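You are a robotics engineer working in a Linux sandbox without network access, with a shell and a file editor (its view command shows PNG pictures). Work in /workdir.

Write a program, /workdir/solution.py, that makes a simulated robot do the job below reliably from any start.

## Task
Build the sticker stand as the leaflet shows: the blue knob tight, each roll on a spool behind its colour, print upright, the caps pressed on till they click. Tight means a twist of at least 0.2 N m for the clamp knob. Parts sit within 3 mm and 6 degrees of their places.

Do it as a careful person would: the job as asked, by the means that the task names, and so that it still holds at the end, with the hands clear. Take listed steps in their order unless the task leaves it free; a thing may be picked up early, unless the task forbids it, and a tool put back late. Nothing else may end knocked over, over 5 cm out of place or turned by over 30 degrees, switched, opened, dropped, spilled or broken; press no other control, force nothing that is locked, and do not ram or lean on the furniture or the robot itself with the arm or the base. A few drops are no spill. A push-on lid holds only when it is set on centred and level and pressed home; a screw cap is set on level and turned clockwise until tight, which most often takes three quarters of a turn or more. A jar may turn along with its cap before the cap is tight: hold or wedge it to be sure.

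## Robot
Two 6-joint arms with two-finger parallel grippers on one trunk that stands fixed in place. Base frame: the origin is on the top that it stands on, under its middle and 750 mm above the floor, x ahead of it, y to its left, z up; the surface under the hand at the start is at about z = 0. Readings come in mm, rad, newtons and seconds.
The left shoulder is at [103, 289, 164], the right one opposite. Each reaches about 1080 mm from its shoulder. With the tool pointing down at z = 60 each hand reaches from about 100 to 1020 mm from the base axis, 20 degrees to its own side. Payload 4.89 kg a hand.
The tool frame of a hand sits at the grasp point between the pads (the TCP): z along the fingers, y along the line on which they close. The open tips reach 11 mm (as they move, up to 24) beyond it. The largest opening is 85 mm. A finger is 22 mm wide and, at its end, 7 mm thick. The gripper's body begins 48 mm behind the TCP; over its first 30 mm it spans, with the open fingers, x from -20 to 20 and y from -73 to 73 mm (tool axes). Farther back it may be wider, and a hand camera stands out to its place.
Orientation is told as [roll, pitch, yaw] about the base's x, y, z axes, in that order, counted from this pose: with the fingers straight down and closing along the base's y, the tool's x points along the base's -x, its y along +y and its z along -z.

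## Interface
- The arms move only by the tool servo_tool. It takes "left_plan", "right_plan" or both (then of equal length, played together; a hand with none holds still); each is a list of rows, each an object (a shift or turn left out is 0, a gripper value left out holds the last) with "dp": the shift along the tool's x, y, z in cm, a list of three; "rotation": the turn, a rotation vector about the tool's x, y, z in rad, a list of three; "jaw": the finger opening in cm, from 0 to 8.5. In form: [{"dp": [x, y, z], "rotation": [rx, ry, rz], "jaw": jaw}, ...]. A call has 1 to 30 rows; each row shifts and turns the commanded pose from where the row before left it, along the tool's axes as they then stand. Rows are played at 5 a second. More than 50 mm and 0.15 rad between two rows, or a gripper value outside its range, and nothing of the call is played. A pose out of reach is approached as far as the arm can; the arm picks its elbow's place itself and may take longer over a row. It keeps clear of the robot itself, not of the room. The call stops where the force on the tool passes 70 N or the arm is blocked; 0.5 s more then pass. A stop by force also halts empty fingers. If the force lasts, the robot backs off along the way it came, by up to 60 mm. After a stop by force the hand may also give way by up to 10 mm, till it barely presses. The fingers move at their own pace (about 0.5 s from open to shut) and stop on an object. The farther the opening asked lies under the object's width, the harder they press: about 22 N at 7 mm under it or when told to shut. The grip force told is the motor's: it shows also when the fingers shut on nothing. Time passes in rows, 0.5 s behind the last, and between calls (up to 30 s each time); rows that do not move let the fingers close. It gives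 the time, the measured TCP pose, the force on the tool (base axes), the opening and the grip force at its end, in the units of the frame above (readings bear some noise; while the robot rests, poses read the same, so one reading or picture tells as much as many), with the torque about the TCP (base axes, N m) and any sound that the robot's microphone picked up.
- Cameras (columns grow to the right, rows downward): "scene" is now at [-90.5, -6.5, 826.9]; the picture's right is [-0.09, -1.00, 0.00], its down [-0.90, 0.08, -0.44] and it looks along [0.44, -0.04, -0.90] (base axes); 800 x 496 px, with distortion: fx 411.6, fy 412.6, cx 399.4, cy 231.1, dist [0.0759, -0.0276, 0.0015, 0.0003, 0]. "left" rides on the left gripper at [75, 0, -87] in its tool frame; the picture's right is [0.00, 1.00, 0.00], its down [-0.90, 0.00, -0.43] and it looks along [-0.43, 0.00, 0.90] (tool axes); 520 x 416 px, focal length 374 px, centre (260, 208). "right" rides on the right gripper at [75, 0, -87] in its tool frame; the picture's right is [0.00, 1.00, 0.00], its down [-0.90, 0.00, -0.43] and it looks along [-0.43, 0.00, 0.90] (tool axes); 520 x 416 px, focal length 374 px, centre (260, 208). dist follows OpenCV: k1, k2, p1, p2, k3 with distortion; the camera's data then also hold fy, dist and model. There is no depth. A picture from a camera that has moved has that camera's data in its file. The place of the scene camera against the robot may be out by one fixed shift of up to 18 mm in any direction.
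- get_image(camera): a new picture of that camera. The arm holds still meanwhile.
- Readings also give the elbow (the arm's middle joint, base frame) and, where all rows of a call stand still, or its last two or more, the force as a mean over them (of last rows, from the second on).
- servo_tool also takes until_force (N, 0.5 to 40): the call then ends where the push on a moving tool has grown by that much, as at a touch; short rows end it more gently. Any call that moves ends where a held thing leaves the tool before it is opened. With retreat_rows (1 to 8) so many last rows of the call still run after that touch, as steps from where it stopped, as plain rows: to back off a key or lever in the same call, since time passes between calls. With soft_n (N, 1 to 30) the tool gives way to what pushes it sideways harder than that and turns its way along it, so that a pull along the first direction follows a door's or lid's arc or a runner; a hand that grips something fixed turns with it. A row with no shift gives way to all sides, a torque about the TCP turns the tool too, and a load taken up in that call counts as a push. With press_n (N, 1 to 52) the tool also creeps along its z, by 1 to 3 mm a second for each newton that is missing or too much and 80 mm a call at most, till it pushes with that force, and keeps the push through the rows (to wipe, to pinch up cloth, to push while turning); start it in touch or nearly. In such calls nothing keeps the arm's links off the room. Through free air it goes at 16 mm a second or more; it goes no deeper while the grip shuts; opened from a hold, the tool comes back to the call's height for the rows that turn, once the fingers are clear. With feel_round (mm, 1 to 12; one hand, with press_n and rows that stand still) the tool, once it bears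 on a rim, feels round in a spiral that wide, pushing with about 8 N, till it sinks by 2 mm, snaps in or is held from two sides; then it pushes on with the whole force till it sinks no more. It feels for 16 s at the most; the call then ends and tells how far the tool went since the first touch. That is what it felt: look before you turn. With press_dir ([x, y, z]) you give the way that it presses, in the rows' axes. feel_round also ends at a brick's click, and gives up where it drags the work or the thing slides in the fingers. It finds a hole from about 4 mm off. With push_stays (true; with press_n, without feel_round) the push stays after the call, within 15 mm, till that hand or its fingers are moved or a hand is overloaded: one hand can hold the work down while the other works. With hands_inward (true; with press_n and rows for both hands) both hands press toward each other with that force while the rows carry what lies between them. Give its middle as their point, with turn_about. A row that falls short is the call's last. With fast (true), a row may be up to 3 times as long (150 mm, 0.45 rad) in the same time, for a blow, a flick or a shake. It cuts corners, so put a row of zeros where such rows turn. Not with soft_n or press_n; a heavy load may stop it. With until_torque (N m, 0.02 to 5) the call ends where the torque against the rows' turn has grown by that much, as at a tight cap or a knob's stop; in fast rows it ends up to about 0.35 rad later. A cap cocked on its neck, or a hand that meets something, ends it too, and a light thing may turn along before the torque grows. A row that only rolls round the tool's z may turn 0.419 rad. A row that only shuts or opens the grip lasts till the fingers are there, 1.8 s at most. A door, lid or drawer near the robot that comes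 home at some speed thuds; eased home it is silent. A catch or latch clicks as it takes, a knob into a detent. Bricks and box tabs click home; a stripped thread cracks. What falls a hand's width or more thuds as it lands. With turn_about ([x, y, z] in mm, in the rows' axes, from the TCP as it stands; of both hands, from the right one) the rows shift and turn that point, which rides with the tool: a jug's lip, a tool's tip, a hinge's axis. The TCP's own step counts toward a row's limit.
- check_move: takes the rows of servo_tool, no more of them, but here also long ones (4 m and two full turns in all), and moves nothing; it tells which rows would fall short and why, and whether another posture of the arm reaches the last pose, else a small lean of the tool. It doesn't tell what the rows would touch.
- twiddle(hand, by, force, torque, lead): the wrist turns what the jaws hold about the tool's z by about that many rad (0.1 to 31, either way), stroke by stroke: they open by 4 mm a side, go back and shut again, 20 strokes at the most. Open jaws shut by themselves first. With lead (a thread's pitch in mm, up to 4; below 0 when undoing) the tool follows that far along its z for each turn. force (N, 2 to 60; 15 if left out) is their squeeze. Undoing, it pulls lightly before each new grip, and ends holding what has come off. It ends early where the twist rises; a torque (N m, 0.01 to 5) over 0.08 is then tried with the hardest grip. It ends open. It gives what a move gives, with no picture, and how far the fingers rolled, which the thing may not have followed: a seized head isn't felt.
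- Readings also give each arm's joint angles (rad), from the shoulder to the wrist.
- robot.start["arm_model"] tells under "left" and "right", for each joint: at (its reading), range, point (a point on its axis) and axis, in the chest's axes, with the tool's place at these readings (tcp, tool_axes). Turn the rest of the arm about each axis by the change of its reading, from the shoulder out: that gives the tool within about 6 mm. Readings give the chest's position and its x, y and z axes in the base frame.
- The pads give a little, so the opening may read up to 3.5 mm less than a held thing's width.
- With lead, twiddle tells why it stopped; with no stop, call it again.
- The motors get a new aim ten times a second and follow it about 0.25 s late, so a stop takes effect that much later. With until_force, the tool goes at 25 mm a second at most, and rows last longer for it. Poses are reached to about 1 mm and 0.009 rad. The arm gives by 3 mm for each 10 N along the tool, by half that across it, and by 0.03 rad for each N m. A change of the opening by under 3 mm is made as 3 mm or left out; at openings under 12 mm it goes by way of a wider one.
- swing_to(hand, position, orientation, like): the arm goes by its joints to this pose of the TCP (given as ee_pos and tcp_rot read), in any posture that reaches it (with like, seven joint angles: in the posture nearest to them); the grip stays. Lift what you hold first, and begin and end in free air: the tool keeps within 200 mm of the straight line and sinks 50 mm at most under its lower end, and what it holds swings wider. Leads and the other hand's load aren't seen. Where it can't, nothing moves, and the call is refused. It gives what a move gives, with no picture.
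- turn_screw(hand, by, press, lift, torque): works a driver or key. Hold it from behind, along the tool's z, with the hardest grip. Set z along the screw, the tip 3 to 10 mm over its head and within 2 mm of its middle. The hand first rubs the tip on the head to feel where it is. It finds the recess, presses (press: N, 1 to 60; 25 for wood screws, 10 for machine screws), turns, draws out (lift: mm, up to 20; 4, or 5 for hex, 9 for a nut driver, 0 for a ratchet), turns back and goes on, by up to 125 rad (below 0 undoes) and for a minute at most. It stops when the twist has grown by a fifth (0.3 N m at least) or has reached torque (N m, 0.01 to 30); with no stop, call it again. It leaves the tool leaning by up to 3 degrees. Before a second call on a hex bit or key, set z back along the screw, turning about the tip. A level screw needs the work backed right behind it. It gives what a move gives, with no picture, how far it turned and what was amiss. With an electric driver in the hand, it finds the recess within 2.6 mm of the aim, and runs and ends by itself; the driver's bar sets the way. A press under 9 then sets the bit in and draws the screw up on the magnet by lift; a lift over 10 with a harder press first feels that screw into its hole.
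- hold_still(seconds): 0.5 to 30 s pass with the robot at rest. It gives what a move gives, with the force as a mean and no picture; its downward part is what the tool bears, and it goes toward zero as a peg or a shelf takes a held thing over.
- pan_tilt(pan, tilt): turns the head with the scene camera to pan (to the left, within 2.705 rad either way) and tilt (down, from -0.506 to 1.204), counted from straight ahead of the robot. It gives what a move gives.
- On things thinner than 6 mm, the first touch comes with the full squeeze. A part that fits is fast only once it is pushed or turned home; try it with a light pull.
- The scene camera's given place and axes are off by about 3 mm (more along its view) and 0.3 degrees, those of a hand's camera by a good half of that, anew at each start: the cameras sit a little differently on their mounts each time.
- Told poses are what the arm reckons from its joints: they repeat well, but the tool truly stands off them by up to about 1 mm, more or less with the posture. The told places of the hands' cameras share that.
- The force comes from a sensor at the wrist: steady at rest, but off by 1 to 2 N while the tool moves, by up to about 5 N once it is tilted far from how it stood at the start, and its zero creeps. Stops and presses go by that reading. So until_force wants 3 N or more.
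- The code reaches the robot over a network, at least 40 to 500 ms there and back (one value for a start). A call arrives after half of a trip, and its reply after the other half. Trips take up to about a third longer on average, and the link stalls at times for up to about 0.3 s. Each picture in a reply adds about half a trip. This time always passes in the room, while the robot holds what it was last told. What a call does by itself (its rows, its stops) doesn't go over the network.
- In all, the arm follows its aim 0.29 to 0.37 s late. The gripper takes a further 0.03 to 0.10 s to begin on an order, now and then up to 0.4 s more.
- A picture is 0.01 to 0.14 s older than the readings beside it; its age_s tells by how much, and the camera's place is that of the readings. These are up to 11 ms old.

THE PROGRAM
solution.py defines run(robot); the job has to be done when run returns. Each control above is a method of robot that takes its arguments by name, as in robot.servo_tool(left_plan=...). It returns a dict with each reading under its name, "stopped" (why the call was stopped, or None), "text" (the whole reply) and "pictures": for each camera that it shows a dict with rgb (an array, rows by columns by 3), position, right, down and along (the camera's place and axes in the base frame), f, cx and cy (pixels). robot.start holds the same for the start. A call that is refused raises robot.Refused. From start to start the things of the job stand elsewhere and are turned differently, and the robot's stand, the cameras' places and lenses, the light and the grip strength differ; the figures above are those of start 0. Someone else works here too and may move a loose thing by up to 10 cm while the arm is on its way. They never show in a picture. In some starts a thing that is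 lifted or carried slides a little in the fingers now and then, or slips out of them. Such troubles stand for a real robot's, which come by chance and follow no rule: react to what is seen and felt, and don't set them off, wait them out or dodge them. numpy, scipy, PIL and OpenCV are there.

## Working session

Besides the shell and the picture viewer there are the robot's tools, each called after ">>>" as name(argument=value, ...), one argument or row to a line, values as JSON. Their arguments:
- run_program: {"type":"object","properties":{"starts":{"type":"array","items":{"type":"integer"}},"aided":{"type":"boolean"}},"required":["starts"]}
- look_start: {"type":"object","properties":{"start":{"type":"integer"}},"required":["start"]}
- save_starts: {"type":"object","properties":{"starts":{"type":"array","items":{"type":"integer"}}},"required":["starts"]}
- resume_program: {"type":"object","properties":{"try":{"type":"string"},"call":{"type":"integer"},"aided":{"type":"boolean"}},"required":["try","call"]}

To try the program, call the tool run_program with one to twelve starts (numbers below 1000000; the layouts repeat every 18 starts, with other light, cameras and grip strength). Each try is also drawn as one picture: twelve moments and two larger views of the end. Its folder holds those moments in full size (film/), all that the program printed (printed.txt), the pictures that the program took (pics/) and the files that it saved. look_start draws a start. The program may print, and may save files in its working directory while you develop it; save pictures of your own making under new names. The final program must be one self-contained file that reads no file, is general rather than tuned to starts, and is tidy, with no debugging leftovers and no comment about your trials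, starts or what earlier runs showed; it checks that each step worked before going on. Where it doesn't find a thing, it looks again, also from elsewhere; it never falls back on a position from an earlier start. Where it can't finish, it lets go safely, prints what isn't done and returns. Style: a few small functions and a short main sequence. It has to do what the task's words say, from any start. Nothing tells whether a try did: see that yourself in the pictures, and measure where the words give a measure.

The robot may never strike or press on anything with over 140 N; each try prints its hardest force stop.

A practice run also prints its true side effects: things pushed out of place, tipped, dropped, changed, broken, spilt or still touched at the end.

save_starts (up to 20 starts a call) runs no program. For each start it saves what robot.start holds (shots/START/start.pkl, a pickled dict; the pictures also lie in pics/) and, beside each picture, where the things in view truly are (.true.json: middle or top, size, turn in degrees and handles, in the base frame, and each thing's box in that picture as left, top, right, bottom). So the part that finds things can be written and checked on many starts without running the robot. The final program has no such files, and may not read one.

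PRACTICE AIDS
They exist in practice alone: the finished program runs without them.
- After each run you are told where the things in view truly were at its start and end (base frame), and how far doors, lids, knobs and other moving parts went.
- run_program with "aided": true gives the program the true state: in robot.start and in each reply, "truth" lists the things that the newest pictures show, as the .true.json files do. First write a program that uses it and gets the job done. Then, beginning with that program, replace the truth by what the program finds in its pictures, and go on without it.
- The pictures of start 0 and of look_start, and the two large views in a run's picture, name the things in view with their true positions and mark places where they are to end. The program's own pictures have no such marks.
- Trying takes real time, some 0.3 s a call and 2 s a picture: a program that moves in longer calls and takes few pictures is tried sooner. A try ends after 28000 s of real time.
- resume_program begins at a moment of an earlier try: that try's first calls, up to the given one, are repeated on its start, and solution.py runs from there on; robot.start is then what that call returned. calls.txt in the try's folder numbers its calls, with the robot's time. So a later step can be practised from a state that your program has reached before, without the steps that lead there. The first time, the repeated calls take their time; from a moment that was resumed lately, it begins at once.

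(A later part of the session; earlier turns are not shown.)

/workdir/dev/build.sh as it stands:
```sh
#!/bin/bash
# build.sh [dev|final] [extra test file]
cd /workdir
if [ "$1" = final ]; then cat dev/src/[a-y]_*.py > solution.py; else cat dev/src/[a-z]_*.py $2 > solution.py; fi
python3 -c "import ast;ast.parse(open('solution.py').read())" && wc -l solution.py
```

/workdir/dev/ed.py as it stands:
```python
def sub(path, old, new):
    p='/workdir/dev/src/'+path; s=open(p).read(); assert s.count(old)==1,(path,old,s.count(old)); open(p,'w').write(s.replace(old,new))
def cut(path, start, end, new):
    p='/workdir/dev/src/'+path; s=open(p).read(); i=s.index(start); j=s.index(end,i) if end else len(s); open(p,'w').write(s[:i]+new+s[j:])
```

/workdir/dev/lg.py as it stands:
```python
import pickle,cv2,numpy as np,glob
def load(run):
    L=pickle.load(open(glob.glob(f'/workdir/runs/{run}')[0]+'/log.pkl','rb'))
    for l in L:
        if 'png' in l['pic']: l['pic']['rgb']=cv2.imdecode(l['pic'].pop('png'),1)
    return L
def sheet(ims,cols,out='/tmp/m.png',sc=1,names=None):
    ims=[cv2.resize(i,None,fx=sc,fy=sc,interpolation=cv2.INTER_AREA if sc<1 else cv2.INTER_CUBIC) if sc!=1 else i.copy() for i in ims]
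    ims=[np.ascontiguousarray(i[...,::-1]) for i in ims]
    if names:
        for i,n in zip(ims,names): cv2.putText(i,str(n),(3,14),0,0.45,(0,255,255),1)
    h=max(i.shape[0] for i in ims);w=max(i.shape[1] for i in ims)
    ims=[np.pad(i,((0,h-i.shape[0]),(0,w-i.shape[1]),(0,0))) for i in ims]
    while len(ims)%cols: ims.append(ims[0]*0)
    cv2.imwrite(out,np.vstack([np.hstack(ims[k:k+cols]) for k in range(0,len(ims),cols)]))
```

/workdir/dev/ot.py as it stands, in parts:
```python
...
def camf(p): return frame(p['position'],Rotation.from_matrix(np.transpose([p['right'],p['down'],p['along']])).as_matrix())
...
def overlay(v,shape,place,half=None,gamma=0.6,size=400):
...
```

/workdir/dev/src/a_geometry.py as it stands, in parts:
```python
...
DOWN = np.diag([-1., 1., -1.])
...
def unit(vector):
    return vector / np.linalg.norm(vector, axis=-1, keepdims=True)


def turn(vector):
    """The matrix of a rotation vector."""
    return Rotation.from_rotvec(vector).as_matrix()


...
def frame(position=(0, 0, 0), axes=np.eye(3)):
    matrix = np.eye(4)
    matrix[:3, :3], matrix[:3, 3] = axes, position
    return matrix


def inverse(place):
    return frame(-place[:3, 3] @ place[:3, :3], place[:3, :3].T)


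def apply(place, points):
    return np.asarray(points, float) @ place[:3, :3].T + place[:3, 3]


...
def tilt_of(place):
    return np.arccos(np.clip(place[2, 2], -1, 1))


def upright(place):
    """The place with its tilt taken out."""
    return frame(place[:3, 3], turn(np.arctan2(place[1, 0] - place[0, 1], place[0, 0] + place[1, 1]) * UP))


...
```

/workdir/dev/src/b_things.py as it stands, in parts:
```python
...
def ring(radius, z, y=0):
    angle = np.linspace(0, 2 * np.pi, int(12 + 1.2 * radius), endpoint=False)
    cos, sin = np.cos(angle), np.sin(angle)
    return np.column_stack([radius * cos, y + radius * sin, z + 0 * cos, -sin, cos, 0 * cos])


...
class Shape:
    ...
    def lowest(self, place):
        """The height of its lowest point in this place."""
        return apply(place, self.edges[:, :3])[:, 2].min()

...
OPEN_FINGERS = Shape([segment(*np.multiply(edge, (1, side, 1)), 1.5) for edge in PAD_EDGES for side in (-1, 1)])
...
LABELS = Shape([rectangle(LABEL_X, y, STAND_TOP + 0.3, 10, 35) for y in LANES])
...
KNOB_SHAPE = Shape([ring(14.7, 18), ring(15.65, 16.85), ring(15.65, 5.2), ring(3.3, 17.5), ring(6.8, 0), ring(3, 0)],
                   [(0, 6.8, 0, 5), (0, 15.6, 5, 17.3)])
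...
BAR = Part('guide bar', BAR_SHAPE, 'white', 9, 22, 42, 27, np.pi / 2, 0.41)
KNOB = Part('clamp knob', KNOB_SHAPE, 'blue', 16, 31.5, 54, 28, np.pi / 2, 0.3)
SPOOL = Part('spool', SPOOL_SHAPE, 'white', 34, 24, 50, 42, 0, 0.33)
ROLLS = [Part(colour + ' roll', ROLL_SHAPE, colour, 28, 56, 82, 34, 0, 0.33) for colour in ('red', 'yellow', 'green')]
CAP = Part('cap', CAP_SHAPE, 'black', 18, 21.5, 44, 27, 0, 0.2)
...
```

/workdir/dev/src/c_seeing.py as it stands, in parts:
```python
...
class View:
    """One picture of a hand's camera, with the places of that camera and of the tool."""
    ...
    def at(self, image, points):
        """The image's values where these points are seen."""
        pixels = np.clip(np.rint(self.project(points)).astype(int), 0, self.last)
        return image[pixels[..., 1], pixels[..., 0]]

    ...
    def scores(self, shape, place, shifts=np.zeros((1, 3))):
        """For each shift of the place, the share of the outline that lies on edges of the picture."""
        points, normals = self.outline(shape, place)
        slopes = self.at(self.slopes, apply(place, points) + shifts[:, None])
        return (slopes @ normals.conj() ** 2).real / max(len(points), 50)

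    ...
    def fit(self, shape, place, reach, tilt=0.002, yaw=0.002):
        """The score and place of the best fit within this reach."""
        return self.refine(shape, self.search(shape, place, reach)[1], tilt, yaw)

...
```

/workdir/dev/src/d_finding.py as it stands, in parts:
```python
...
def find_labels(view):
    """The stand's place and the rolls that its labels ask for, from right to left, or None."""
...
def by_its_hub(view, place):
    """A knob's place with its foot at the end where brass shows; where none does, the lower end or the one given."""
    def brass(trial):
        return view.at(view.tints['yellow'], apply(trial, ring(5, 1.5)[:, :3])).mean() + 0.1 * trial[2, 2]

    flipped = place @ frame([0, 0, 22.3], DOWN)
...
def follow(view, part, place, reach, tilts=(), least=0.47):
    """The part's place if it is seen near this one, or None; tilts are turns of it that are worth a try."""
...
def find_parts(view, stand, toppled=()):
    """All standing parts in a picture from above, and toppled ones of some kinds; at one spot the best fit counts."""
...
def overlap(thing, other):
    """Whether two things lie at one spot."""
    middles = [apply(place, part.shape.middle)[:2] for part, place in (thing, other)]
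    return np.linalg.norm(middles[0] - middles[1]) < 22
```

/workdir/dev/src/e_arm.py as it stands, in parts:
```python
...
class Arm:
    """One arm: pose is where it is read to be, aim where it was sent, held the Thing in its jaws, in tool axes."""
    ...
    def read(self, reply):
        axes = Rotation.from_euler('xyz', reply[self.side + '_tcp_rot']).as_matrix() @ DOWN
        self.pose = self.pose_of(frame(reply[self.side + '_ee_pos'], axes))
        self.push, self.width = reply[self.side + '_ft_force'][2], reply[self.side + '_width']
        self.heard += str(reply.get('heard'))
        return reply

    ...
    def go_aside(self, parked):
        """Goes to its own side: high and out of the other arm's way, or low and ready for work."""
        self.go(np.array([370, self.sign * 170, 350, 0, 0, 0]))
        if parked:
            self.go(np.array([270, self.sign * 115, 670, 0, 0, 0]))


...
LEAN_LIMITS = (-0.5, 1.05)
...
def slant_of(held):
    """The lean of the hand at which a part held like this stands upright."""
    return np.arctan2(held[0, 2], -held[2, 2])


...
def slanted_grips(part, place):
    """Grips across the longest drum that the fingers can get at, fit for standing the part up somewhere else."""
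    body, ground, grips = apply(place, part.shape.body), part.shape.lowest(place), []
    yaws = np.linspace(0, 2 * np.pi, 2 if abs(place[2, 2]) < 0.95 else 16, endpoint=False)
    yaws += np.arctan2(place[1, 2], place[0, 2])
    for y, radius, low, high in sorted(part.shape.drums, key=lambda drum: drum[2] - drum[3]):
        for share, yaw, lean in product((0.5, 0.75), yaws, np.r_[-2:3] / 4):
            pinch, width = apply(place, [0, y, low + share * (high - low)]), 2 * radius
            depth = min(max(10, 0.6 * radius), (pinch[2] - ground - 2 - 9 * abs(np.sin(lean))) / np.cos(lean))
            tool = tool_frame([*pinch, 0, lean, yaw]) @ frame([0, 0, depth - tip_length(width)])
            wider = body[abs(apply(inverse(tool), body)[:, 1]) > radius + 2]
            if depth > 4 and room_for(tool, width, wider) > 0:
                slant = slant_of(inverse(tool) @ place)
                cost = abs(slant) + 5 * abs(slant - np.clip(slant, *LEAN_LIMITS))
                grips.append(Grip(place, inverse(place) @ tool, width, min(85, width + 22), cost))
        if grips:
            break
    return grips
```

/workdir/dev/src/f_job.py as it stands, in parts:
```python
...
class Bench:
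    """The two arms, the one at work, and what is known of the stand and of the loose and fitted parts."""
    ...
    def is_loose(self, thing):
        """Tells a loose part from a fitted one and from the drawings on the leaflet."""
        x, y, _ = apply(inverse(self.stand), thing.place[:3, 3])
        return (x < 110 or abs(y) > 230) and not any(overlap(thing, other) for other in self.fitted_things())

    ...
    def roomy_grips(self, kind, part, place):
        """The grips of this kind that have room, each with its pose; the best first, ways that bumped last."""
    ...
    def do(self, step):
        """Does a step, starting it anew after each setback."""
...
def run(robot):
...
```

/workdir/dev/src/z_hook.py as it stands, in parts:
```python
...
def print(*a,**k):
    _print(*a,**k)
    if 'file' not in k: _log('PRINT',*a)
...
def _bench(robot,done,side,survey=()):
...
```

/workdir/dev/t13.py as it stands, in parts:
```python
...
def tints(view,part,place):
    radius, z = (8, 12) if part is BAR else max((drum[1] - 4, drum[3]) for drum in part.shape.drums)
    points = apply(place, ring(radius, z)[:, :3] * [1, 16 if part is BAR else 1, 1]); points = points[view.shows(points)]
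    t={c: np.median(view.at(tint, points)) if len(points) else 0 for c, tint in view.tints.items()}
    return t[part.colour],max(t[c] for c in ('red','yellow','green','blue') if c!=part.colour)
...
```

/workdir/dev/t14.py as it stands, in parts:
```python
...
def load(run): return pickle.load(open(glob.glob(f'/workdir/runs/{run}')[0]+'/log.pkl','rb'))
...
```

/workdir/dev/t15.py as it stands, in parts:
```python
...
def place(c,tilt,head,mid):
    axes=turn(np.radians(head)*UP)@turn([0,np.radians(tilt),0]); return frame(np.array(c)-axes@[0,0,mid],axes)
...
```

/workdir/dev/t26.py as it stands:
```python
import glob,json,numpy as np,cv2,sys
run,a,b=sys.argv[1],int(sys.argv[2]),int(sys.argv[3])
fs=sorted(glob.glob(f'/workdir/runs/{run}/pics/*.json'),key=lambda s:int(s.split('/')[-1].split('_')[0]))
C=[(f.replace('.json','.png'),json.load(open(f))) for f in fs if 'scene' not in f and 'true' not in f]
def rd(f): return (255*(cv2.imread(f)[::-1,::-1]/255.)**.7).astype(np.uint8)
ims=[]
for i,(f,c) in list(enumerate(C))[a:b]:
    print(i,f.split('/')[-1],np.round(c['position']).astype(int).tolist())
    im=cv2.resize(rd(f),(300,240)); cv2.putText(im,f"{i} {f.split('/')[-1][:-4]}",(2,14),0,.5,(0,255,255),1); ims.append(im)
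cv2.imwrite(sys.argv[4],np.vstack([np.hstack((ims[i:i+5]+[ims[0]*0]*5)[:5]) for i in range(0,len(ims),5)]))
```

```bash
cd /workdir/dev; cat >> ot.py <<'E'
import json
_L0=pickle.load(open('/workdir/runs/057_start2021/log.pkl','rb'))[0]
def run_views(run):
    """views of a final run: function (number, opening)"""
    fs=sorted(glob.glob(f'/workdir/runs/{run}/pics/*.json'),key=lambda s:int(s.split('/')[-1].split('_')[0]))
    fs=[f for f in fs if 'scene' not in f and 'true' not in f]; told=_L0['told']; st={'mount':told}
    def view(i,opening=85):
        pic=dict(json.load(open(fs[i])),rgb=cv2.imread(fs[i].replace('.json','.png'))[...,::-1].copy())
        v=View(pic,camf(pic)@inverse(told),st['mount'],opening); v.raw=pic['rgb']; return v
    v=view(2); v.opening=np.inf; s,tool=v.fit(OPEN_FINGERS,v.tool,(6,5,8))
    if s>.5: st['mount']=inverse(tool)@v.camera
    view.n=len(fs); return view
E
cat > t36.py <<'E'
from ot import *
view=run_views('058_start705007'); stand=find_labels(view(3))[0]; print(stand[:3,3])
ims=[]
for i in (25,30,31,36,37,42,43,48,49):
    v=view(i)
    for part,p in find_parts(v,stand,{KNOB} if i>25 else ()):
        if part is KNOB:
            fl=p@frame([0,0,22.3],DOWN)
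            b=[v.at(v.tints['yellow'],apply(t,ring(5,1.5)[:,:3])).mean() for t in (p,fl)]
            print(i,p[:3,3],f'tilt {np.degrees(tilt_of(p)):.0f} score {v.scores(KNOB_SHAPE,p)[0]:.2f}',np.round(b,2),'->',np.degrees(tilt_of(by_its_hub(v,p))).round(), 'flipfit',follow(v,KNOB,fl,(3,3,3)) is not None and round(v.scores(KNOB_SHAPE,follow(v,KNOB,fl,(3,3,3)))[0],2))
            ims.append(overlay(v,KNOB_SHAPE,p,size=240))
cv2.imwrite('/tmp/a.png',np.vstack([np.hstack((ims[i:i+5]+[ims[0]*0]*5)[:5]) for i in range(0,len(ims),5)])[...,::-1])
E
python3 t36.py
```

```text
[320.57 -39.7    0.92]
25 [200.3  295.56   4.34] tilt 0 score 0.83 [0. 0.] -> 0.0 flipfit 0.59
30 [245.39 363.97   7.25] tilt 0 score 0.72 [0.12 0.44] -> 180.0 flipfit 0.78
31 [245.32 364.67   7.41] tilt 0 score 0.76 [0.63 0.63] -> 0.0 flipfit 0.85
36 [185.48 317.26   5.91] tilt 0 score 0.76 [0.49 0.46] -> 0.0 flipfit 0.84
37 [185.81 317.16  21.84] tilt 180 score 0.85 [0.63 0.64] -> 0.0 flipfit 0.71
42 [185.82 317.44   8.26] tilt 0 score 0.75 [0.47 0.44] -> 0.0 flipfit 0.83
43 [186.44 317.32   5.64] tilt 0 score 0.73 [0.65 0.63] -> 0.0 flipfit 0.87
48 [186.95 320.61   7.5 ] tilt 0 score 0.71 [0.52 0.49] -> 0.0 flipfit 0.81
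49 [186.59 320.31  21.69] tilt 177 score 0.86 [0.63 0.64] -> 3.0 flipfit 0.72
```

View /tmp/a.png

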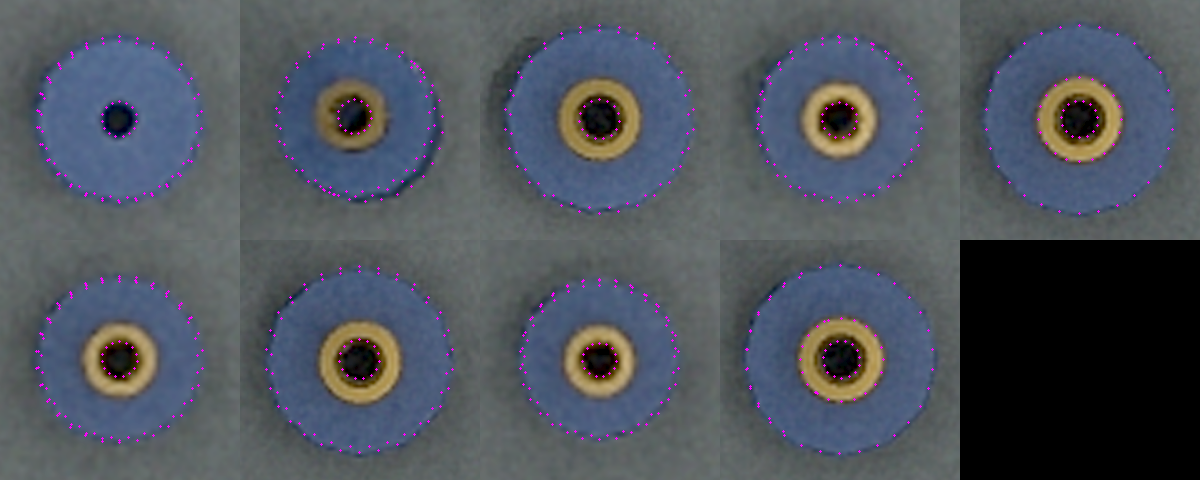

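```bash
cd /workdir/dev; PYTHONPATH=. python3 - <<'E'
from ed import sub
sub('d_finding.py','''        return view.at(view.tints['yellow'], apply(trial, ring(5, 1.5)[:, :3])).mean() + 0.1 * trial[2, 2]
''','''        in_sight = unit(view.camera[:3, 3] - trial[:3, 3]) @ trial[:3, 2] < 0.5
        return in_sight * view.at(view.tints['yellow'], apply(trial, ring(5, 1.5)[:, :3])).mean() + 0.1 * trial[2, 2]
''')
E
python3 t36.py; grep get_image ../runs/058_start705007/calls.txt | sed -n 24,29p; python3 t26.py 058_start965001 6 36 /tmp/a.png | tr '\n' ';'
```

```text
[320.57 -39.7    0.92]
25 [200.3  295.56   4.34] tilt 0 score 0.83 [0. 0.] -> 0.0 flipfit 0.59
30 [245.39 363.97   7.25] tilt 0 score 0.72 [0.12 0.44] -> 180.0 flipfit 0.78
31 [245.32 364.67   7.41] tilt 0 score 0.76 [0.63 0.63] -> 180.0 flipfit 0.85
36 [185.48 317.26   5.91] tilt 0 score 0.76 [0.49 0.46] -> 180.0 flipfit 0.84
37 [185.81 317.16  21.84] tilt 180 score 0.85 [0.63 0.64] -> 180.0 flipfit 0.71
42 [185.82 317.44   8.26] tilt 0 score 0.75 [0.47 0.44] -> 180.0 flipfit 0.83
43 [186.44 317.32   5.64] tilt 0 score 0.73 [0.65 0.63] -> 180.0 flipfit 0.87
48 [186.95 320.61   7.5 ] tilt 0 score 0.71 [0.52 0.49] -> 180.0 flipfit 0.81
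49 [186.59 320.31  21.69] tilt 177 score 0.86 [0.63 0.64] -> 177.0 flipfit 0.72
103 141.3 s get_image
106 146.0 s get_image
112 154.4 s get_image
119 162.7 s get_image
121 166.3 s get_image
124 170.1 s get_image
6 025_right.png [269, -301, 392];7 028_right.png [186, -40, 392];8 032_right.png [175, -166, 224];9 040_right.png [182, -170, 154];10 051_right.png [270, 0, 392];11 053_right.png [264, -116, 238];12 057_right.png [186, -94, 392];13 060_right.png [186, -41, 291];14 064_right.png [189, -168, 222];15 072_right.png [179, -170, 154];16 083_right.png [270, 0, 392];17 085_right.png [263, -116, 238];18 089_right.png [186, -96, 392];19 092_right.png [186, -42, 292];20 096_right.png [181, -168, 223];21 103_right.png [184, -171, 154];22 114_right.png [269, 0, 392];23 116_right.png [265, -116, 239];24 120_right.png [184, -96, 392];25 123_right.png [184, -41, 292];26 127_right.png [196, -168, 222];27 134_right.png [198, -170, 154];28 144_right.png [269, -1, 393];29 147_right.png [264, -116, 238];30 150_right.png [184, -97, 392];31 153_right.png [183, -41, 292];32 157_right.png [195, -168, 223];33 164_right.png [185, -171, 154];34 174_right.png [271, 0, 392];35 176_right.png [264, -116, 238];
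```

View /tmp/a.png

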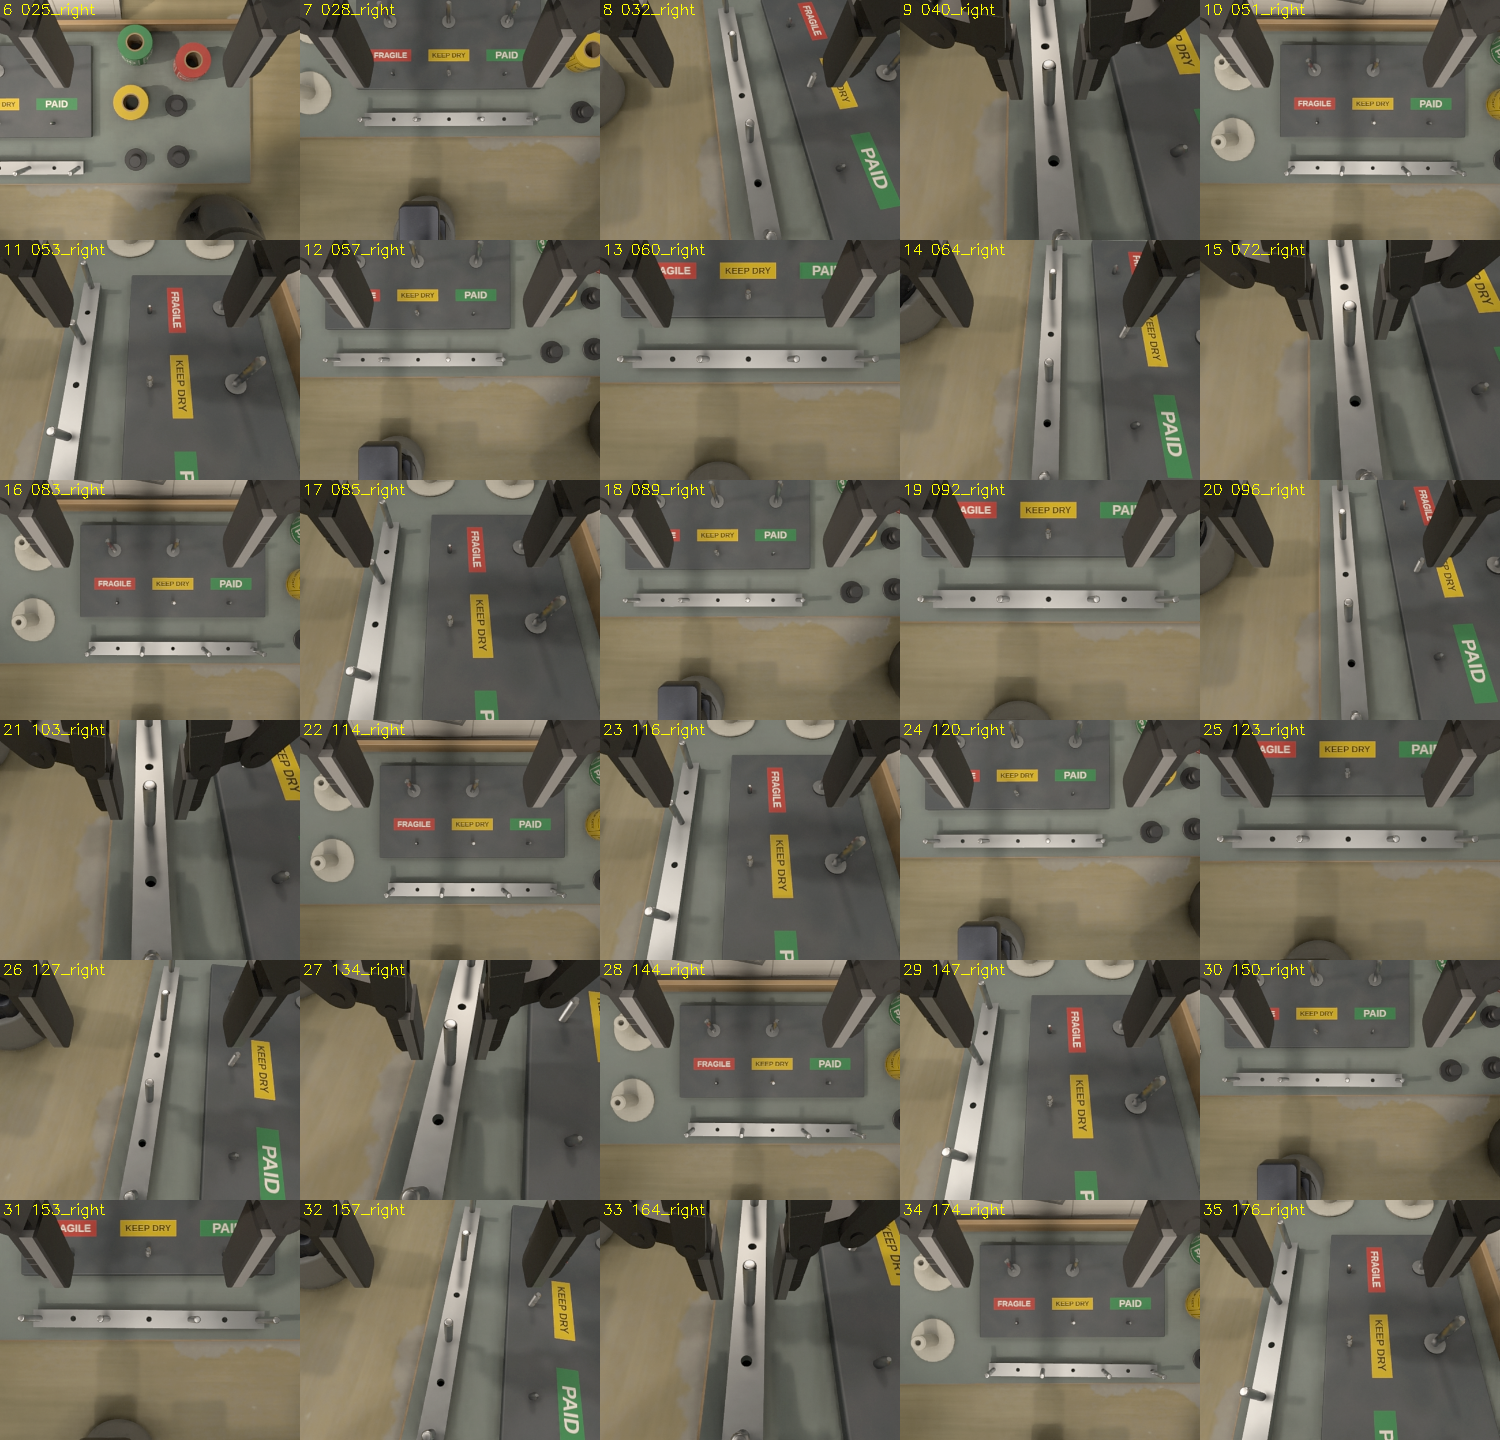

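```bash
cd /workdir/dev; cat > t37.py <<'E'
from ot import *
view=run_views('058_start965001'); stand=find_labels(view(3))[0]; print(stand[:3,3])
a=Arm.__new__(Arm); a.sign=-1
b=Bench.__new__(Bench); b.arm=a; b.stand=stand; b.loose=[]; b.fitted=[]; b.bumps=[]
for i in (4,5,6): b.loose+=[t for t in find_parts(view(i),stand) if b.is_loose(t)]
for i in (7,12,13,19,25):
    v=view(i)
    if i>7: b.stand=upright(view(i-1 if i==12 else i-2).fit(LABELS,b.stand,(8,8,3),yaw=.02)[1])
    for part,p in find_parts(v,stand):
        if part is BAR:
            print(i,b.stand[:3,3],p[:3,3],np.degrees(tilt_of(p)),[(g.width,g.cost) for g,_ in b.roomy_grips(straight_grips,BAR,p)])
E
python3 t37.py; sed -n 25,50p ../runs/058_start965001/calls.txt | tr '\n' ';'
```

```text
[318.67 -40.29   0.73]
7 [318.67 -40.29   0.73] [186.75 -39.83  10.37] 0.0 [(22, 0.0), (22, 0.0), (22, 1.2), (22, 1.2), (22, 1.2), (22, 1.2), (22, 3.0), (22, 3.0), (22, 3.0), (22, 3.0), (8, 4), (8, 4), (8, 4), (8, 4)]
12 [319.27 -40.74   0.57] [185.68 -40.74  10.02] 0.0 [(22, 0.0), (22, 0.0), (22, 1.2), (22, 1.2), (22, 1.2), (22, 1.2), (22, 3.0), (22, 3.0), (22, 3.0), (22, 3.0), (8, 4), (8, 4), (8, 4), (8, 4)]
13 [319.26 -40.75   0.58] [186.11 -40.18   8.05] 8.537736462515939e-07 [(22, 0.0), (22, 0.0), (22, 1.2), (22, 1.2), (22, 1.2), (22, 1.2), (22, 3.0), (22, 3.0), (22, 3.0), (22, 3.0), (8, 4), (8, 4), (8, 4), (8, 4)]
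19 [319.44 -40.83   0.14] [185.28 -40.32   8.24] 8.537736462515939e-07 [(22, 0.0), (22, 0.0), (22, 1.2), (22, 1.2), (22, 1.2), (22, 1.2), (22, 3.0), (22, 3.0), (22, 3.0), (22, 3.0), (8, 4), (8, 4), (8, 4), (8, 4)]
25 [319.58 -40.81   0.22] [184.25 -40.07   8.09] 0.0 [(22, 0.0), (22, 0.0), (22, 1.2), (22, 1.2), (22, 1.2), (22, 1.2), (22, 3.0), (22, 3.0), (22, 3.0), (22, 3.0), (8, 4), (8, 4), (8, 4), (8, 4)]
25 32.5 s check_move;26 35.7 s servo_tool;27 35.8 s get_image;28 37.1 s check_move;29 38.1 s servo_tool;30 39.5 s servo_tool;31 41.3 s servo_tool;32 43.9 s servo_tool;33 44.0 s get_image;34 45.4 s servo_tool;35 46.8 s servo_tool;36 48.0 s servo_tool;37 49.2 s servo_tool;38 50.2 s servo_tool;39 51.6 s servo_tool;40 51.7 s check_move;41 55.1 s servo_tool;42 55.2 s get_image;43 58.7 s servo_tool;44 58.8 s get_image;45 59.1 s check_move;46 62.5 s servo_tool;47 62.6 s get_image;48 65.8 s check_move;49 67.2 s servo_tool;50 67.3 s get_image;
```

>>> save_starts(
  starts=[965001],
)

```text
shots/965001: start.pkl, pics/000_scene.true.json, pics/000_right.true.json, pics/000_left.true.json
```

```bash
cd /workdir/dev; python3 - <<'E'
import re
s=open('ot.py').read()
s=s.replace("told=_L0['told']; st=","told=told_of(run); st=")
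s=s.replace("def run_views(run):","""def told_of(run):
    import os
    f=f"/workdir/shots/{run.split('start')[1]}/start.pkl"
    if not os.path.exists(f): return _L0['told']
    class R: start=pickle.load(open(f,'rb'))
    return Arm(R,'right').told_mount
def run_views(run):""")
open('ot.py','w').write(s)
E
cat >> t37.py <<'E'
print(told_of('058_start965001')[:3,3],_L0['told'][:3,3] if '_L0' in dir() else '')
for t in b.loose: print(t.part.name,t.place[:3,3])
for i in (8,14,20,26):
    v=view(i); print(i,v.tool[:3,3])
E
python3 t37.py
```

```text
[319.13 -40.19   0.37]
7 [319.13 -40.19   0.37] [187.2  -39.59  11.  ] 0.0 [(22, 0.0), (22, 0.0), (22, 1.2), (22, 1.2), (22, 1.2), (22, 1.2), (22, 3.0), (22, 3.0), (22, 3.0), (22, 3.0), (8, 4), (8, 4), (8, 4), (8, 4)]
7 [319.13 -40.19   0.37] [187.07  11.86  18.44] 0.0 [(22, 0.0), (22, 0.0), (22, 1.2), (22, 1.2), (22, 1.2), (22, 1.2), (22, 3.0), (22, 3.0), (8, 4), (8, 4)]
12 [319.1  -40.17   0.43] [186.12 -40.6    9.29] 0.0 [(22, 0.0), (22, 0.0), (22, 1.2), (22, 1.2), (22, 1.2), (22, 1.2), (22, 3.0), (22, 3.0), (22, 3.0), (22, 3.0), (8, 4), (8, 4), (8, 4), (8, 4)]
13 [319.1  -40.17   0.43] [186.56 -40.06   7.67] 0.0 [(22, 0.0), (22, 0.0), (22, 1.2), (22, 1.2), (22, 1.2), (22, 1.2), (22, 3.0), (22, 3.0), (22, 3.0), (22, 3.0), (8, 4), (8, 4), (8, 4), (8, 4)]
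19 [319.29 -40.26  -0.  ] [185.74 -40.19   7.85] 8.537736462515939e-07 [(22, 0.0), (22, 0.0), (22, 1.2), (22, 1.2), (22, 1.2), (22, 1.2), (22, 3.0), (22, 3.0), (22, 3.0), (22, 3.0), (8, 4), (8, 4), (8, 4), (8, 4)]
25 [319.42 -40.24   0.07] [184.7  -39.95   7.67] 0.0 [(22, 0.0), (22, 0.0), (22, 1.2), (22, 1.2), (22, 1.2), (22, 1.2), (22, 3.0), (22, 3.0), (22, 3.0), (22, 3.0), (8, 4), (8, 4), (8, 4), (8, 4)]
[ 75.3  -0.5 -88. ] 
spool [233.63 206.59   5.3 ]
guide bar [187.06 -40.55   7.09]
spool [299.29 310.44   5.01]
clamp knob [197.81 295.18   1.58]
spool [359.78 199.74   4.47]
spool [233.8  204.56   5.22]
yellow roll [ 297.06 -270.18    9.23]
red roll [ 363.86 -369.58    9.55]
green roll [ 392.58 -276.88    9.39]
cap [ 294.16 -347.31    6.63]
cap [ 199.27 -275.34    9.36]
cap [ 203.98 -350.52    7.24]
8 [186.94 -92.14 135.5 ]
14 [185.87 -93.03 134.44]
20 [185.31 -92.88 134.5 ]
26 [184.05 -93.42 134.5 ]
```

```bash
cd /workdir/dev; PYTHONPATH=. python3 - <<'E'
from ed import sub
sub('d_finding.py','''    """Whether two things lie at one spot."""
    middles = [apply(place, part.shape.middle)[:2] for part, place in (thing, other)]
    return np.linalg.norm(middles[0] - middles[1]) < 22
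''','''    """Whether two things lie at one spot; for two bars that spot is as long as a bar."""
    middles = [apply(place, part.shape.middle)[:2] for part, place in (thing, other)]
    return np.linalg.norm(middles[0] - middles[1]) < (145 if thing.part is other.part is BAR else 22)
''')
E
python3 t37.py | head -4
cat > t_res2.py <<'E'


def _test(robot):
    b,steps=_bench(robot,1,'right')
    b.upset.add(KNOB)
    try: b.do(steps[1]); print('KNOB ON')
    except Setback as e: print('FAILED',e)
    b.arm.go_aside(False)
E
./build.sh dev /workdir/dev/t_res2.py
```

```text
[319.13 -40.19   0.37]
7 [319.13 -40.19   0.37] [187.2  -39.59  11.  ] 0.0 [(22, 0.0), (22, 0.0), (22, 1.2), (22, 1.2), (22, 1.2), (22, 1.2), (22, 3.0), (22, 3.0), (22, 3.0), (22, 3.0), (8, 4), (8, 4), (8, 4), (8, 4)]
12 [319.1  -40.17   0.43] [186.12 -40.6    9.29] 0.0 [(22, 0.0), (22, 0.0), (22, 1.2), (22, 1.2), (22, 1.2), (22, 1.2), (22, 3.0), (22, 3.0), (22, 3.0), (22, 3.0), (8, 4), (8, 4), (8, 4), (8, 4)]
13 [319.1  -40.17   0.43] [186.56 -40.06   7.67] 0.0 [(22, 0.0), (22, 0.0), (22, 1.2), (22, 1.2), (22, 1.2), (22, 1.2), (22, 3.0), (22, 3.0), (22, 3.0), (22, 3.0), (8, 4), (8, 4), (8, 4), (8, 4)]
1144 solution.py
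```

>>> resume_program(
  try="058_start705007",
  call=119,
)

```text
start 705007: the program ran to its end; ended at 800 s after 467 calls; force stops 0; side effects: none; picture: runs/060_start705007/film.png
truly, at the start (base frame, mm): roll spool middle [360.0, 200.0, 32.0], turned -90.0 degrees; red sticker roll middle [365.0, -370.0, 28.0], turned -90.0 degrees; roll spool middle [235.0, 205.0, 32.0], turned -90.0 degrees; yellow sticker roll middle [285.0, -275.0, 28.0], turned -90.0 degrees; roll spool middle [300.0, 310.0, 32.0], turned -90.0 degrees; green sticker roll middle [380.0, -275.0, 28.0], turned -90.0 degrees; guide bar middle [188.0, -40.0, 34.0], turned -90.0 degrees; spindle cap middle [200.0, -275.0, 19.0], turned -90.0 degrees; spindle cap middle [205.0, -350.0, 19.0], turned -90.0 degrees; spindle cap middle [280.0, -365.0, 19.0], turned -90.0 degrees; clamp knob middle [200.0, 295.0, 17.0], turned -90.0 degrees; leaflet middle [545.0, -40.0, 133.0], turned -90.0 degrees; sticker stand base middle [320.0, -40.0, 45.0], turned -90.0 degrees; sticker kit board middle [295.0, -40.0, 19.0], turned -90.0 degrees
truly, at the end (base frame, mm): roll spool middle [360.0, 200.0, 32.0], turned -90.0 degrees; red sticker roll middle [365.0, -370.0, 28.0], turned -90.0 degrees; roll spool middle [235.0, 205.0, 32.0], turned -90.0 degrees; yellow sticker roll middle [285.0, -275.0, 28.0], turned -90.0 degrees; roll spool middle [300.0, 310.0, 32.0], turned -90.0 degrees; green sticker roll middle [380.0, -275.0, 28.0], turned -90.0 degrees; guide bar middle [265.0, -41.0, 46.0], turned -90.0 degrees; spindle cap middle [200.0, -275.0, 19.0], turned -90.0 degrees; spindle cap middle [205.0, -350.0, 19.0], turned -90.0 degrees; spindle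 cap middle [280.0, -365.0, 19.0], turned -90.0 degrees; clamp knob middle [186.0, 321.0, 17.0], turned 106.0 degrees; leaflet middle [545.0, -40.0, 133.0], turned -90.0 degrees; sticker stand base middle [320.0, -40.0, 45.0], turned -90.0 degrees; sticker kit board middle [295.0, -40.0, 19.0], turned -90.0 degrees
clamp knob: it has to be set down and gripped anew
clamp knob: it has to be set down and gripped anew
clamp knob: it has to be set down and gripped anew
clamp knob: it has to be set down and gripped anew
clamp knob: it has to be set down and gripped anew
clamp knob: it has to be set down and gripped anew
clamp knob: it has to be set down and gripped anew
clamp knob: it has to be set down and gripped anew
clamp knob: it has to be set down and gripped anew
clamp knob: it has to be set down and gripped anew
clamp knob: it has to be set down and gripped anew
clamp knob: it has to be set down and gripped anew
FAILED the clamp knob could not be fitted
```

```bash
cd /workdir; grep -v unreachable runs/060_start705007/log.txt | sed -n 14,85p | cut -c1-200; grep -c unreachable runs/060_start705007/log.txt
```

```text
look 3 _lk survey
  survey [270 300] {} spool[301 310   6] spool[361 199   6] spool[235 204   5] clamp[246 364  27]t180h81
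[181.1] r go [ 300.   -300.    280.      0.      0.45   -0.  ] = None -> [ 300.   -300.1   278.9     0.01    0.45    0.  ] f [-0.6, -0.1, -0.5] w 84.8 
look 4 _lk survey
  survey [ 270 -300] {} yello[ 286 -276   10] red r[ 366 -371    9] green[ 381 -276    9] cap[ 201 -276    9] cap[ 281 -366    8] cap[ 206 -351    8]
[188.0] r go [266.61 342.8  280.     0.     0.45  -0.8 ] = None -> [266.8  342.9  280.8   -0.     0.44  -0.8 ] f [0.2, -0.2, -0.1] w 84.8 
look 5 _lk survey
  survey [246. 364.] {} spool[301 309   5] clamp[246 364  32]t180h12 spool[362 198   5]
[192.1] r go [275.84 364.4  140.     0.     0.45  -0.  ] = None -> [276.3  363.9  140.5    0.     0.44   0.  ] f [-1.0, -0.6, -0.6] w 84.8 
look 6 _lk survey
  survey [246. 364.] {'height': 140} clamp[246 364  22]t179h-63 spool[301 310   7] spool[236 206  11]
[197.7] r go [246.06 363.93 135.     0.     0.     1.66] = None -> [246.   364.5  135.2    0.    -0.     1.66] f [-0.5, -0.2, 0.6] w 84.8 
look 7 _lk reach_for
  follow clamp knob OK [246.21 364.43  26.48] tilt 178.2 yaw -180.0 d [0.23 0.34 4.67] score 0.71
[200.8] r go [245.98 364.68 135.     0.     0.     0.72] = None -> [246.   365.   135.3    0.     0.     0.72] f [-0.2, -0.1, 0.3] w 84.8 
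[202.0] r jaw 53.2 = None -> [246.   365.   135.4    0.     0.     0.72] f [-0.3, 0.1, 0.2] w 54.0 
[205.1] r probe [245.98 364.68  78.49   0.     0.     0.72] ('step', 10) = False -> [246.   365.4   79.2    0.     0.     0.72] f [-0.4, 0.0, 0.6] w 54.0 
[207.6] r probe [245.98 364.68  33.49   0.     0.     0.72] ('step', 10) = False -> [246.1  365.4   34.1    0.     0.     0.72] f [-0.1, -0.1, 0.8] w 54.0 
look 8 _lk pick
  follow clamp knob OK [246.52 364.48  25.56] tilt 179.4 yaw 179.7 d [ 0.31  0.05 -0.92] score 0.52
[209.8] r jaw 0 = None -> [246.1  365.3   34.3    0.     0.     0.72] f [-0.2, 0.0, 1.2] w 31.2 
== FIT clamp knob (-55, 0, 32) RAISED
PRINT clamp knob: it has to be set down and gripped anew
[213.9] r go [245.98 364.68 160.     0.     0.     0.72] 25 = None -> [245.9  365.1  160.4    0.     0.     0.72] f [-0.3, 0.4, -0.5] w 31.2 
[216.5] r go [209.5 320.1 160.    0.    0.8   0. ] 25 = None -> [209.9 320.8 160.5   0.    0.8  -0. ] f [-0.7, -0.3, -1.2] w 31.2 
[221.2] r probe [209.5  320.1   62.92   0.     0.8    0.  ] ('step', 10) = False -> [210.  320.4  62.6   0.    0.8   0. ] f [-1.1, -0.7, -0.7] w 31.2 
[223.8] r probe [209.5 320.1  10.    0.    0.8   0. ] ('step', 4) = True -> [209.9 320.9  35.9   0.    0.8   0. ] f [-1.0, 0.0, 0.6] w 31.2 stopped in row 10 (right hand): the force on the tool change
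[225.0] r jaw 53.2 = None -> [210.  320.9  35.8   0.    0.8   0. ] f [-0.9, 0.0, -0.4] w 53.2 
[226.2] r go [241.78 320.1   67.25   0.     0.8    0.  ] = None -> [242.1 320.3  67.5   0.    0.8   0. ] f [-0.9, -0.4, -1.9] w 53.2 
[227.3] r go [241.78 320.1  135.     0.     0.8    0.  ] = None -> [241.6 320.6 135.4   0.    0.8  -0. ] f [-1.0, -0.8, -0.9] w 53.2 
[228.5] r jaw 85 = None -> [241.7 320.7 134.9  -0.    0.8  -0. ] f [-1.1, -0.4, -1.5] w 85.2 
[231.3] r go [300.     0.   280.     0.     0.45  -0.  ] = None -> [300.3    0.6  279.6    0.     0.45  -0.  ] f [-1.0, 0.3, -0.6] w 85.2 
look 9 _lk find_stand
[234.9] r go [266.06 -40.26 150.     0.     0.     1.57] = None -> [266.2  -40.9  150.2   -0.     0.     1.57] f [-0.2, 0.5, 0.9] w 85.2 
look 10 _lk look_at_stand
  stand [321.52 -39.88   0.76] tilt 0.0 yaw 0.0 score 0.93
  follow clamp knob LOST [269.81 -42.01  46.38] tilt 6.9 yaw 0.1 d [ 3.29 -2.11  9.62] score 0.14
[238.7] r go [239.9  320.9  280.     0.     0.45  -0.  ] = None -> [239.9  320.6  280.3   -0.     0.44   0.  ] f [-1.3, -0.3, 0.2] w 85.2 
look 11 _lk survey
  survey [210. 321.] {} spool[302 310   5] spool[236 204   5] clamp[187 320  29]t180h166 spool[362 199   7]
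[242.9] r go [216.88 319.94 140.     0.     0.45  -0.  ] = None -> [216.5  320.   140.1   -0.     0.45   0.  ] f [-0.6, 0.1, -0.3] w 85.2 
look 12 _lk survey
  survey [187. 320.] {'height': 140} clamp[186 320  22]t177h28 spool[301 310   7]
[248.9] r go [187.02 320.27 135.     0.     0.     2.46] = None -> [187.8  320.1  135.     0.    -0.     2.46] f [0.2, 0.8, 0.1] w 85.2 
look 13 _lk reach_for
  follow clamp knob OK [186.18 321.13  24.43] tilt 177.0 yaw -179.7 d [-0.32  1.15  2.63] score 0.68
[253.9] r go [186.   321.69 135.     0.     0.     0.31] = None -> [186.6  321.4  134.8    0.     0.     0.31] f [0.1, 0.7, 0.5] w 85.2 
[255.1] r jaw 53.2 = None -> [186.6  321.4  134.7    0.     0.     0.31] f [-0.2, 0.6, 0.3] w 53.2 
[258.2] r probe [186.   321.69  76.13   0.     0.     0.31] ('step', 10) = False -> [185.7  321.6   76.3    0.     0.     0.31] f [-0.3, 0.1, 0.8] w 53.2 
[260.8] r probe [186.   321.69  31.13   0.     0.     0.31] ('step', 10) = False -> [185.7  321.6   31.3    0.     0.     0.31] f [-0.3, 0.2, 0.1] w 53.2 
look 14 _lk pick
  follow clamp knob OK [187.17 320.05  26.01] tilt 178.8 yaw -179.8 d [ 0.99 -1.09  1.58] score 0.44
[263.1] r jaw 0 = None -> [185.7  321.6   31.7    0.     0.     0.31] f [0.0, 0.1, 0.6] w 31.9 
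== FIT clamp knob (-55, 0, 32) RAISED
PRINT clamp knob: it has to be set down and gripped anew
[267.1] r go [186.   321.69 160.     0.     0.     0.31] 25 = None -> [185.5  321.4  160.2    0.     0.     0.31] f [-0.1, 0.3, -0.3] w 31.9 
[269.3] r go [207.43 320.61 160.     0.     0.8    0.  ] 25 = None -> [207.8 320.6 160.   -0.    0.8   0. ] f [-0.8, 0.4, -1.1] w 31.9 
[274.1] r probe [207.43 320.61  61.41   0.     0.8    0.  ] ('step', 10) = False -> [207.4 320.5  61.   -0.    0.8   0. ] f [-1.0, -0.4, -0.2] w 31.9 
[276.6] r probe [207.43 320.61  10.     0.     0.8    0.  ] ('step', 4) = True -> [207.4 321.1  35.   -0.    0.8   0. ] f [-1.5, -0.9, 2.1] w 31.9 stopped in row 9 (right hand): the force on the tool 
[277.7] r jaw 53.2 = None -> [207.5 321.1  35.   -0.    0.8   0. ] f [-0.8, -0.1, -0.1] w 53.5 
[278.9] r go [239.71 320.61  66.35   0.     0.8    0.  ] = None -> [239.  320.4  66.2  -0.    0.8   0. ] f [-0.4, 0.0, -0.7] w 53.5 
[280.1] r go [239.71 320.61 135.     0.     0.8    0.  ] = None -> [239.5 320.7 134.9   0.    0.8  -0. ] f [-1.0, -0.1, -0.9] w 53.5 
[281.3] r jaw 85 = None -> [239.5 320.7 135.1   0.    0.8  -0. ] f [-1.0, -0.3, -1.1] w 85.2 
[284.0] r go [300.     0.   280.     0.     0.45  -0.  ] = None -> [299.2   -0.4  279.7    0.     0.45  -0.  ] f [0.3, 0.0, -0.5] w 85.2 
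look 15 _lk find_stand
[287.6] r go [266.52 -39.9  150.     0.     0.     1.57] = None -> [265.4  -40.1  150.    -0.     0.     1.57] f [-0.5, 0.2, 0.1] w 85.2 
look 16 _lk look_at_stand
  stand [321.29 -39.85   0.73] tilt 0.0 yaw 0.0 score 0.93
  follow clamp knob LOST [268.35 -42.52  46.13] tilt 4.7 yaw -0.1 d [ 2.06 -2.65  9.4 ] score 0.10
[291.4] r go [237.4  321.1  280.     0.     0.45  -0.  ] = None -> [236.9  320.9  280.5    0.     0.45   0.  ] f [-0.9, -0.8, -1.0] w 85.2 
look 17 _lk survey
  survey [207. 321.] {} spool[302 310   5] spool[236 204   5] clamp[186 317  28]t180h-168 spool[362 199   6]
90
```

```bash
cd /workdir/dev; PYTHONPATH=. python3 - <<'E'
from ed import sub
sub('e_arm.py','product((0.5, 0.75), yaws, np.r_[-2:3] / 4)','product((0.5, 0.75, 0.15), yaws, np.r_[-2:3] / 4)')
sub('e_arm.py','cost = abs(slant) + 5 * abs(slant - np.clip(slant, *LEAN_LIMITS))','cost = abs(slant) + 5 * abs(slant - np.clip(slant, *LEAN_LIMITS)) + 2 * (share < 0.5)')
E
cat > t38.py <<'E'
from ot import *
for part,tilts in ((KNOB,(180,177,175,90,35)),(CAP,(180,115)),(SPOOL,(180,120)),(ROLLS[0],(180,90))):
  for t in tilts:
    ax=turn([0,np.radians(t),0]); p=frame([250,0,8-part.shape.lowest(frame(axes=ax))],ax)
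    G=sorted(slanted_grips(part,p),key=lambda g:g.cost); out=[]
    for g in G:
        tool=g.place@g.tool; o=(round(float(g.cost),1),round(float(slant_of(inverse(g.tool))),2),round(float(tool[2,3])),g.width)
        if o not in out: out.append(o)
    print(part.name,t,len(G),out[:4])
E
python3 t38.py; ./build.sh dev /workdir/dev/t_res2.py
```

```text
clamp knob 180 96 [(12.6, 2.64, 35, 31.2), (13.6, 3.14, 33, 31.2), (14.1, 2.89, 35, 31.2), (15.3, -2.64, 35, 31.2)]
clamp knob 177 96 [(12.3, 2.59, 35, 31.2), (12.4, 2.6, 35, 31.2), (12.5, 2.62, 35, 31.2), (12.6, 2.64, 35, 31.2)]
clamp knob 175 128 [(11.6, 2.8, 35, 31.2), (11.6, 2.81, 35, 31.2), (11.7, 2.83, 35, 31.2), (11.9, 2.86, 35, 31.2)]
clamp knob 90 30 [(1.2, 1.07, 35, 31.2), (2.7, 1.32, 37, 31.2), (3.2, 1.07, 35, 31.2), (3.9, -1.07, 35, 31.2)]
clamp knob 35 30 [(0.1, -0.11, 35, 31.2), (0.1, 0.11, 35, 31.2), (0.1, -0.11, 36, 31.2), (0.1, 0.11, 36, 31.2)]
cap 180 240 [(10.6, 2.64, 38, 39.0), (10.6, 2.64, 37, 39.0), (12.1, 2.89, 39, 39.0), (12.1, 2.89, 38, 39.0)]
cap 115 2 [(3.8, 1.51, 35, 21.8), (6.5, -1.51, 35, 21.8)]
spool 180 240 [(10.6, 2.64, 46, 75.0), (10.6, 2.64, 45, 75.0), (12.1, 2.89, 45, 75.0), (12.6, 2.64, 47, 75.0)]
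spool 120 10 [(4.3, 1.59, 42, 24), (4.3, 1.59, 37, 24), (5.8, 1.84, 44, 24), (5.8, 1.84, 38, 24)]
red roll 180 240 [(10.6, 2.64, 32, 56), (12.1, 2.89, 31, 56), (12.6, 2.64, 44, 56), (13.3, -2.64, 32, 56)]
red roll 90 30 [(1.2, 1.07, 38, 56), (2.7, 1.32, 39, 56), (3.2, 1.07, 38, 56), (3.9, -1.07, 38, 56)]
1144 solution.py
```

>>> resume_program(
  try="058_start705007",
  call=119,
)

```text
start 705007: the program ran to its end; ended at 495 s after 147 calls; force stops 0; side effects: none; picture: runs/061_start705007/film.png
truly, at the start (base frame, mm): roll spool middle [360.0, 200.0, 32.0], turned -90.0 degrees; red sticker roll middle [365.0, -370.0, 28.0], turned -90.0 degrees; roll spool middle [235.0, 205.0, 32.0], turned -90.0 degrees; yellow sticker roll middle [285.0, -275.0, 28.0], turned -90.0 degrees; roll spool middle [300.0, 310.0, 32.0], turned -90.0 degrees; green sticker roll middle [380.0, -275.0, 28.0], turned -90.0 degrees; guide bar middle [188.0, -40.0, 34.0], turned -90.0 degrees; spindle cap middle [200.0, -275.0, 19.0], turned -90.0 degrees; spindle cap middle [205.0, -350.0, 19.0], turned -90.0 degrees; spindle cap middle [280.0, -365.0, 19.0], turned -90.0 degrees; clamp knob middle [200.0, 295.0, 17.0], turned -90.0 degrees; leaflet middle [545.0, -40.0, 133.0], turned -90.0 degrees; sticker stand base middle [320.0, -40.0, 45.0], turned -90.0 degrees; sticker kit board middle [295.0, -40.0, 19.0], turned -90.0 degrees
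truly, at the end (base frame, mm): roll spool middle [360.0, 200.0, 32.0], turned -90.0 degrees; red sticker roll middle [365.0, -370.0, 28.0], turned -90.0 degrees; roll spool middle [235.0, 205.0, 32.0], turned -90.0 degrees; yellow sticker roll middle [285.0, -275.0, 28.0], turned -90.0 degrees; roll spool middle [300.0, 310.0, 32.0], turned -90.0 degrees; green sticker roll middle [380.0, -275.0, 28.0], turned -90.0 degrees; guide bar middle [265.0, -41.0, 46.0], turned -90.0 degrees; spindle cap middle [200.0, -275.0, 19.0], turned -90.0 degrees; spindle cap middle [205.0, -350.0, 19.0], turned -90.0 degrees; spindle cap middle [280.0, -365.0, 19.0], turned -90.0 degrees; clamp knob middle [265.0, -41.0, 41.0], turned 167.0 degrees; leaflet middle [545.0, -40.0, 133.0], turned -90.0 degrees; sticker stand base middle [320.0, -40.0, 45.0], turned -90.0 degrees; sticker kit board middle [295.0, -40.0, 19.0], turned -90.0 degrees
clamp knob: it has to be set down and gripped anew
clamp knob: it has to be set down and gripped anew
KNOB ON
```

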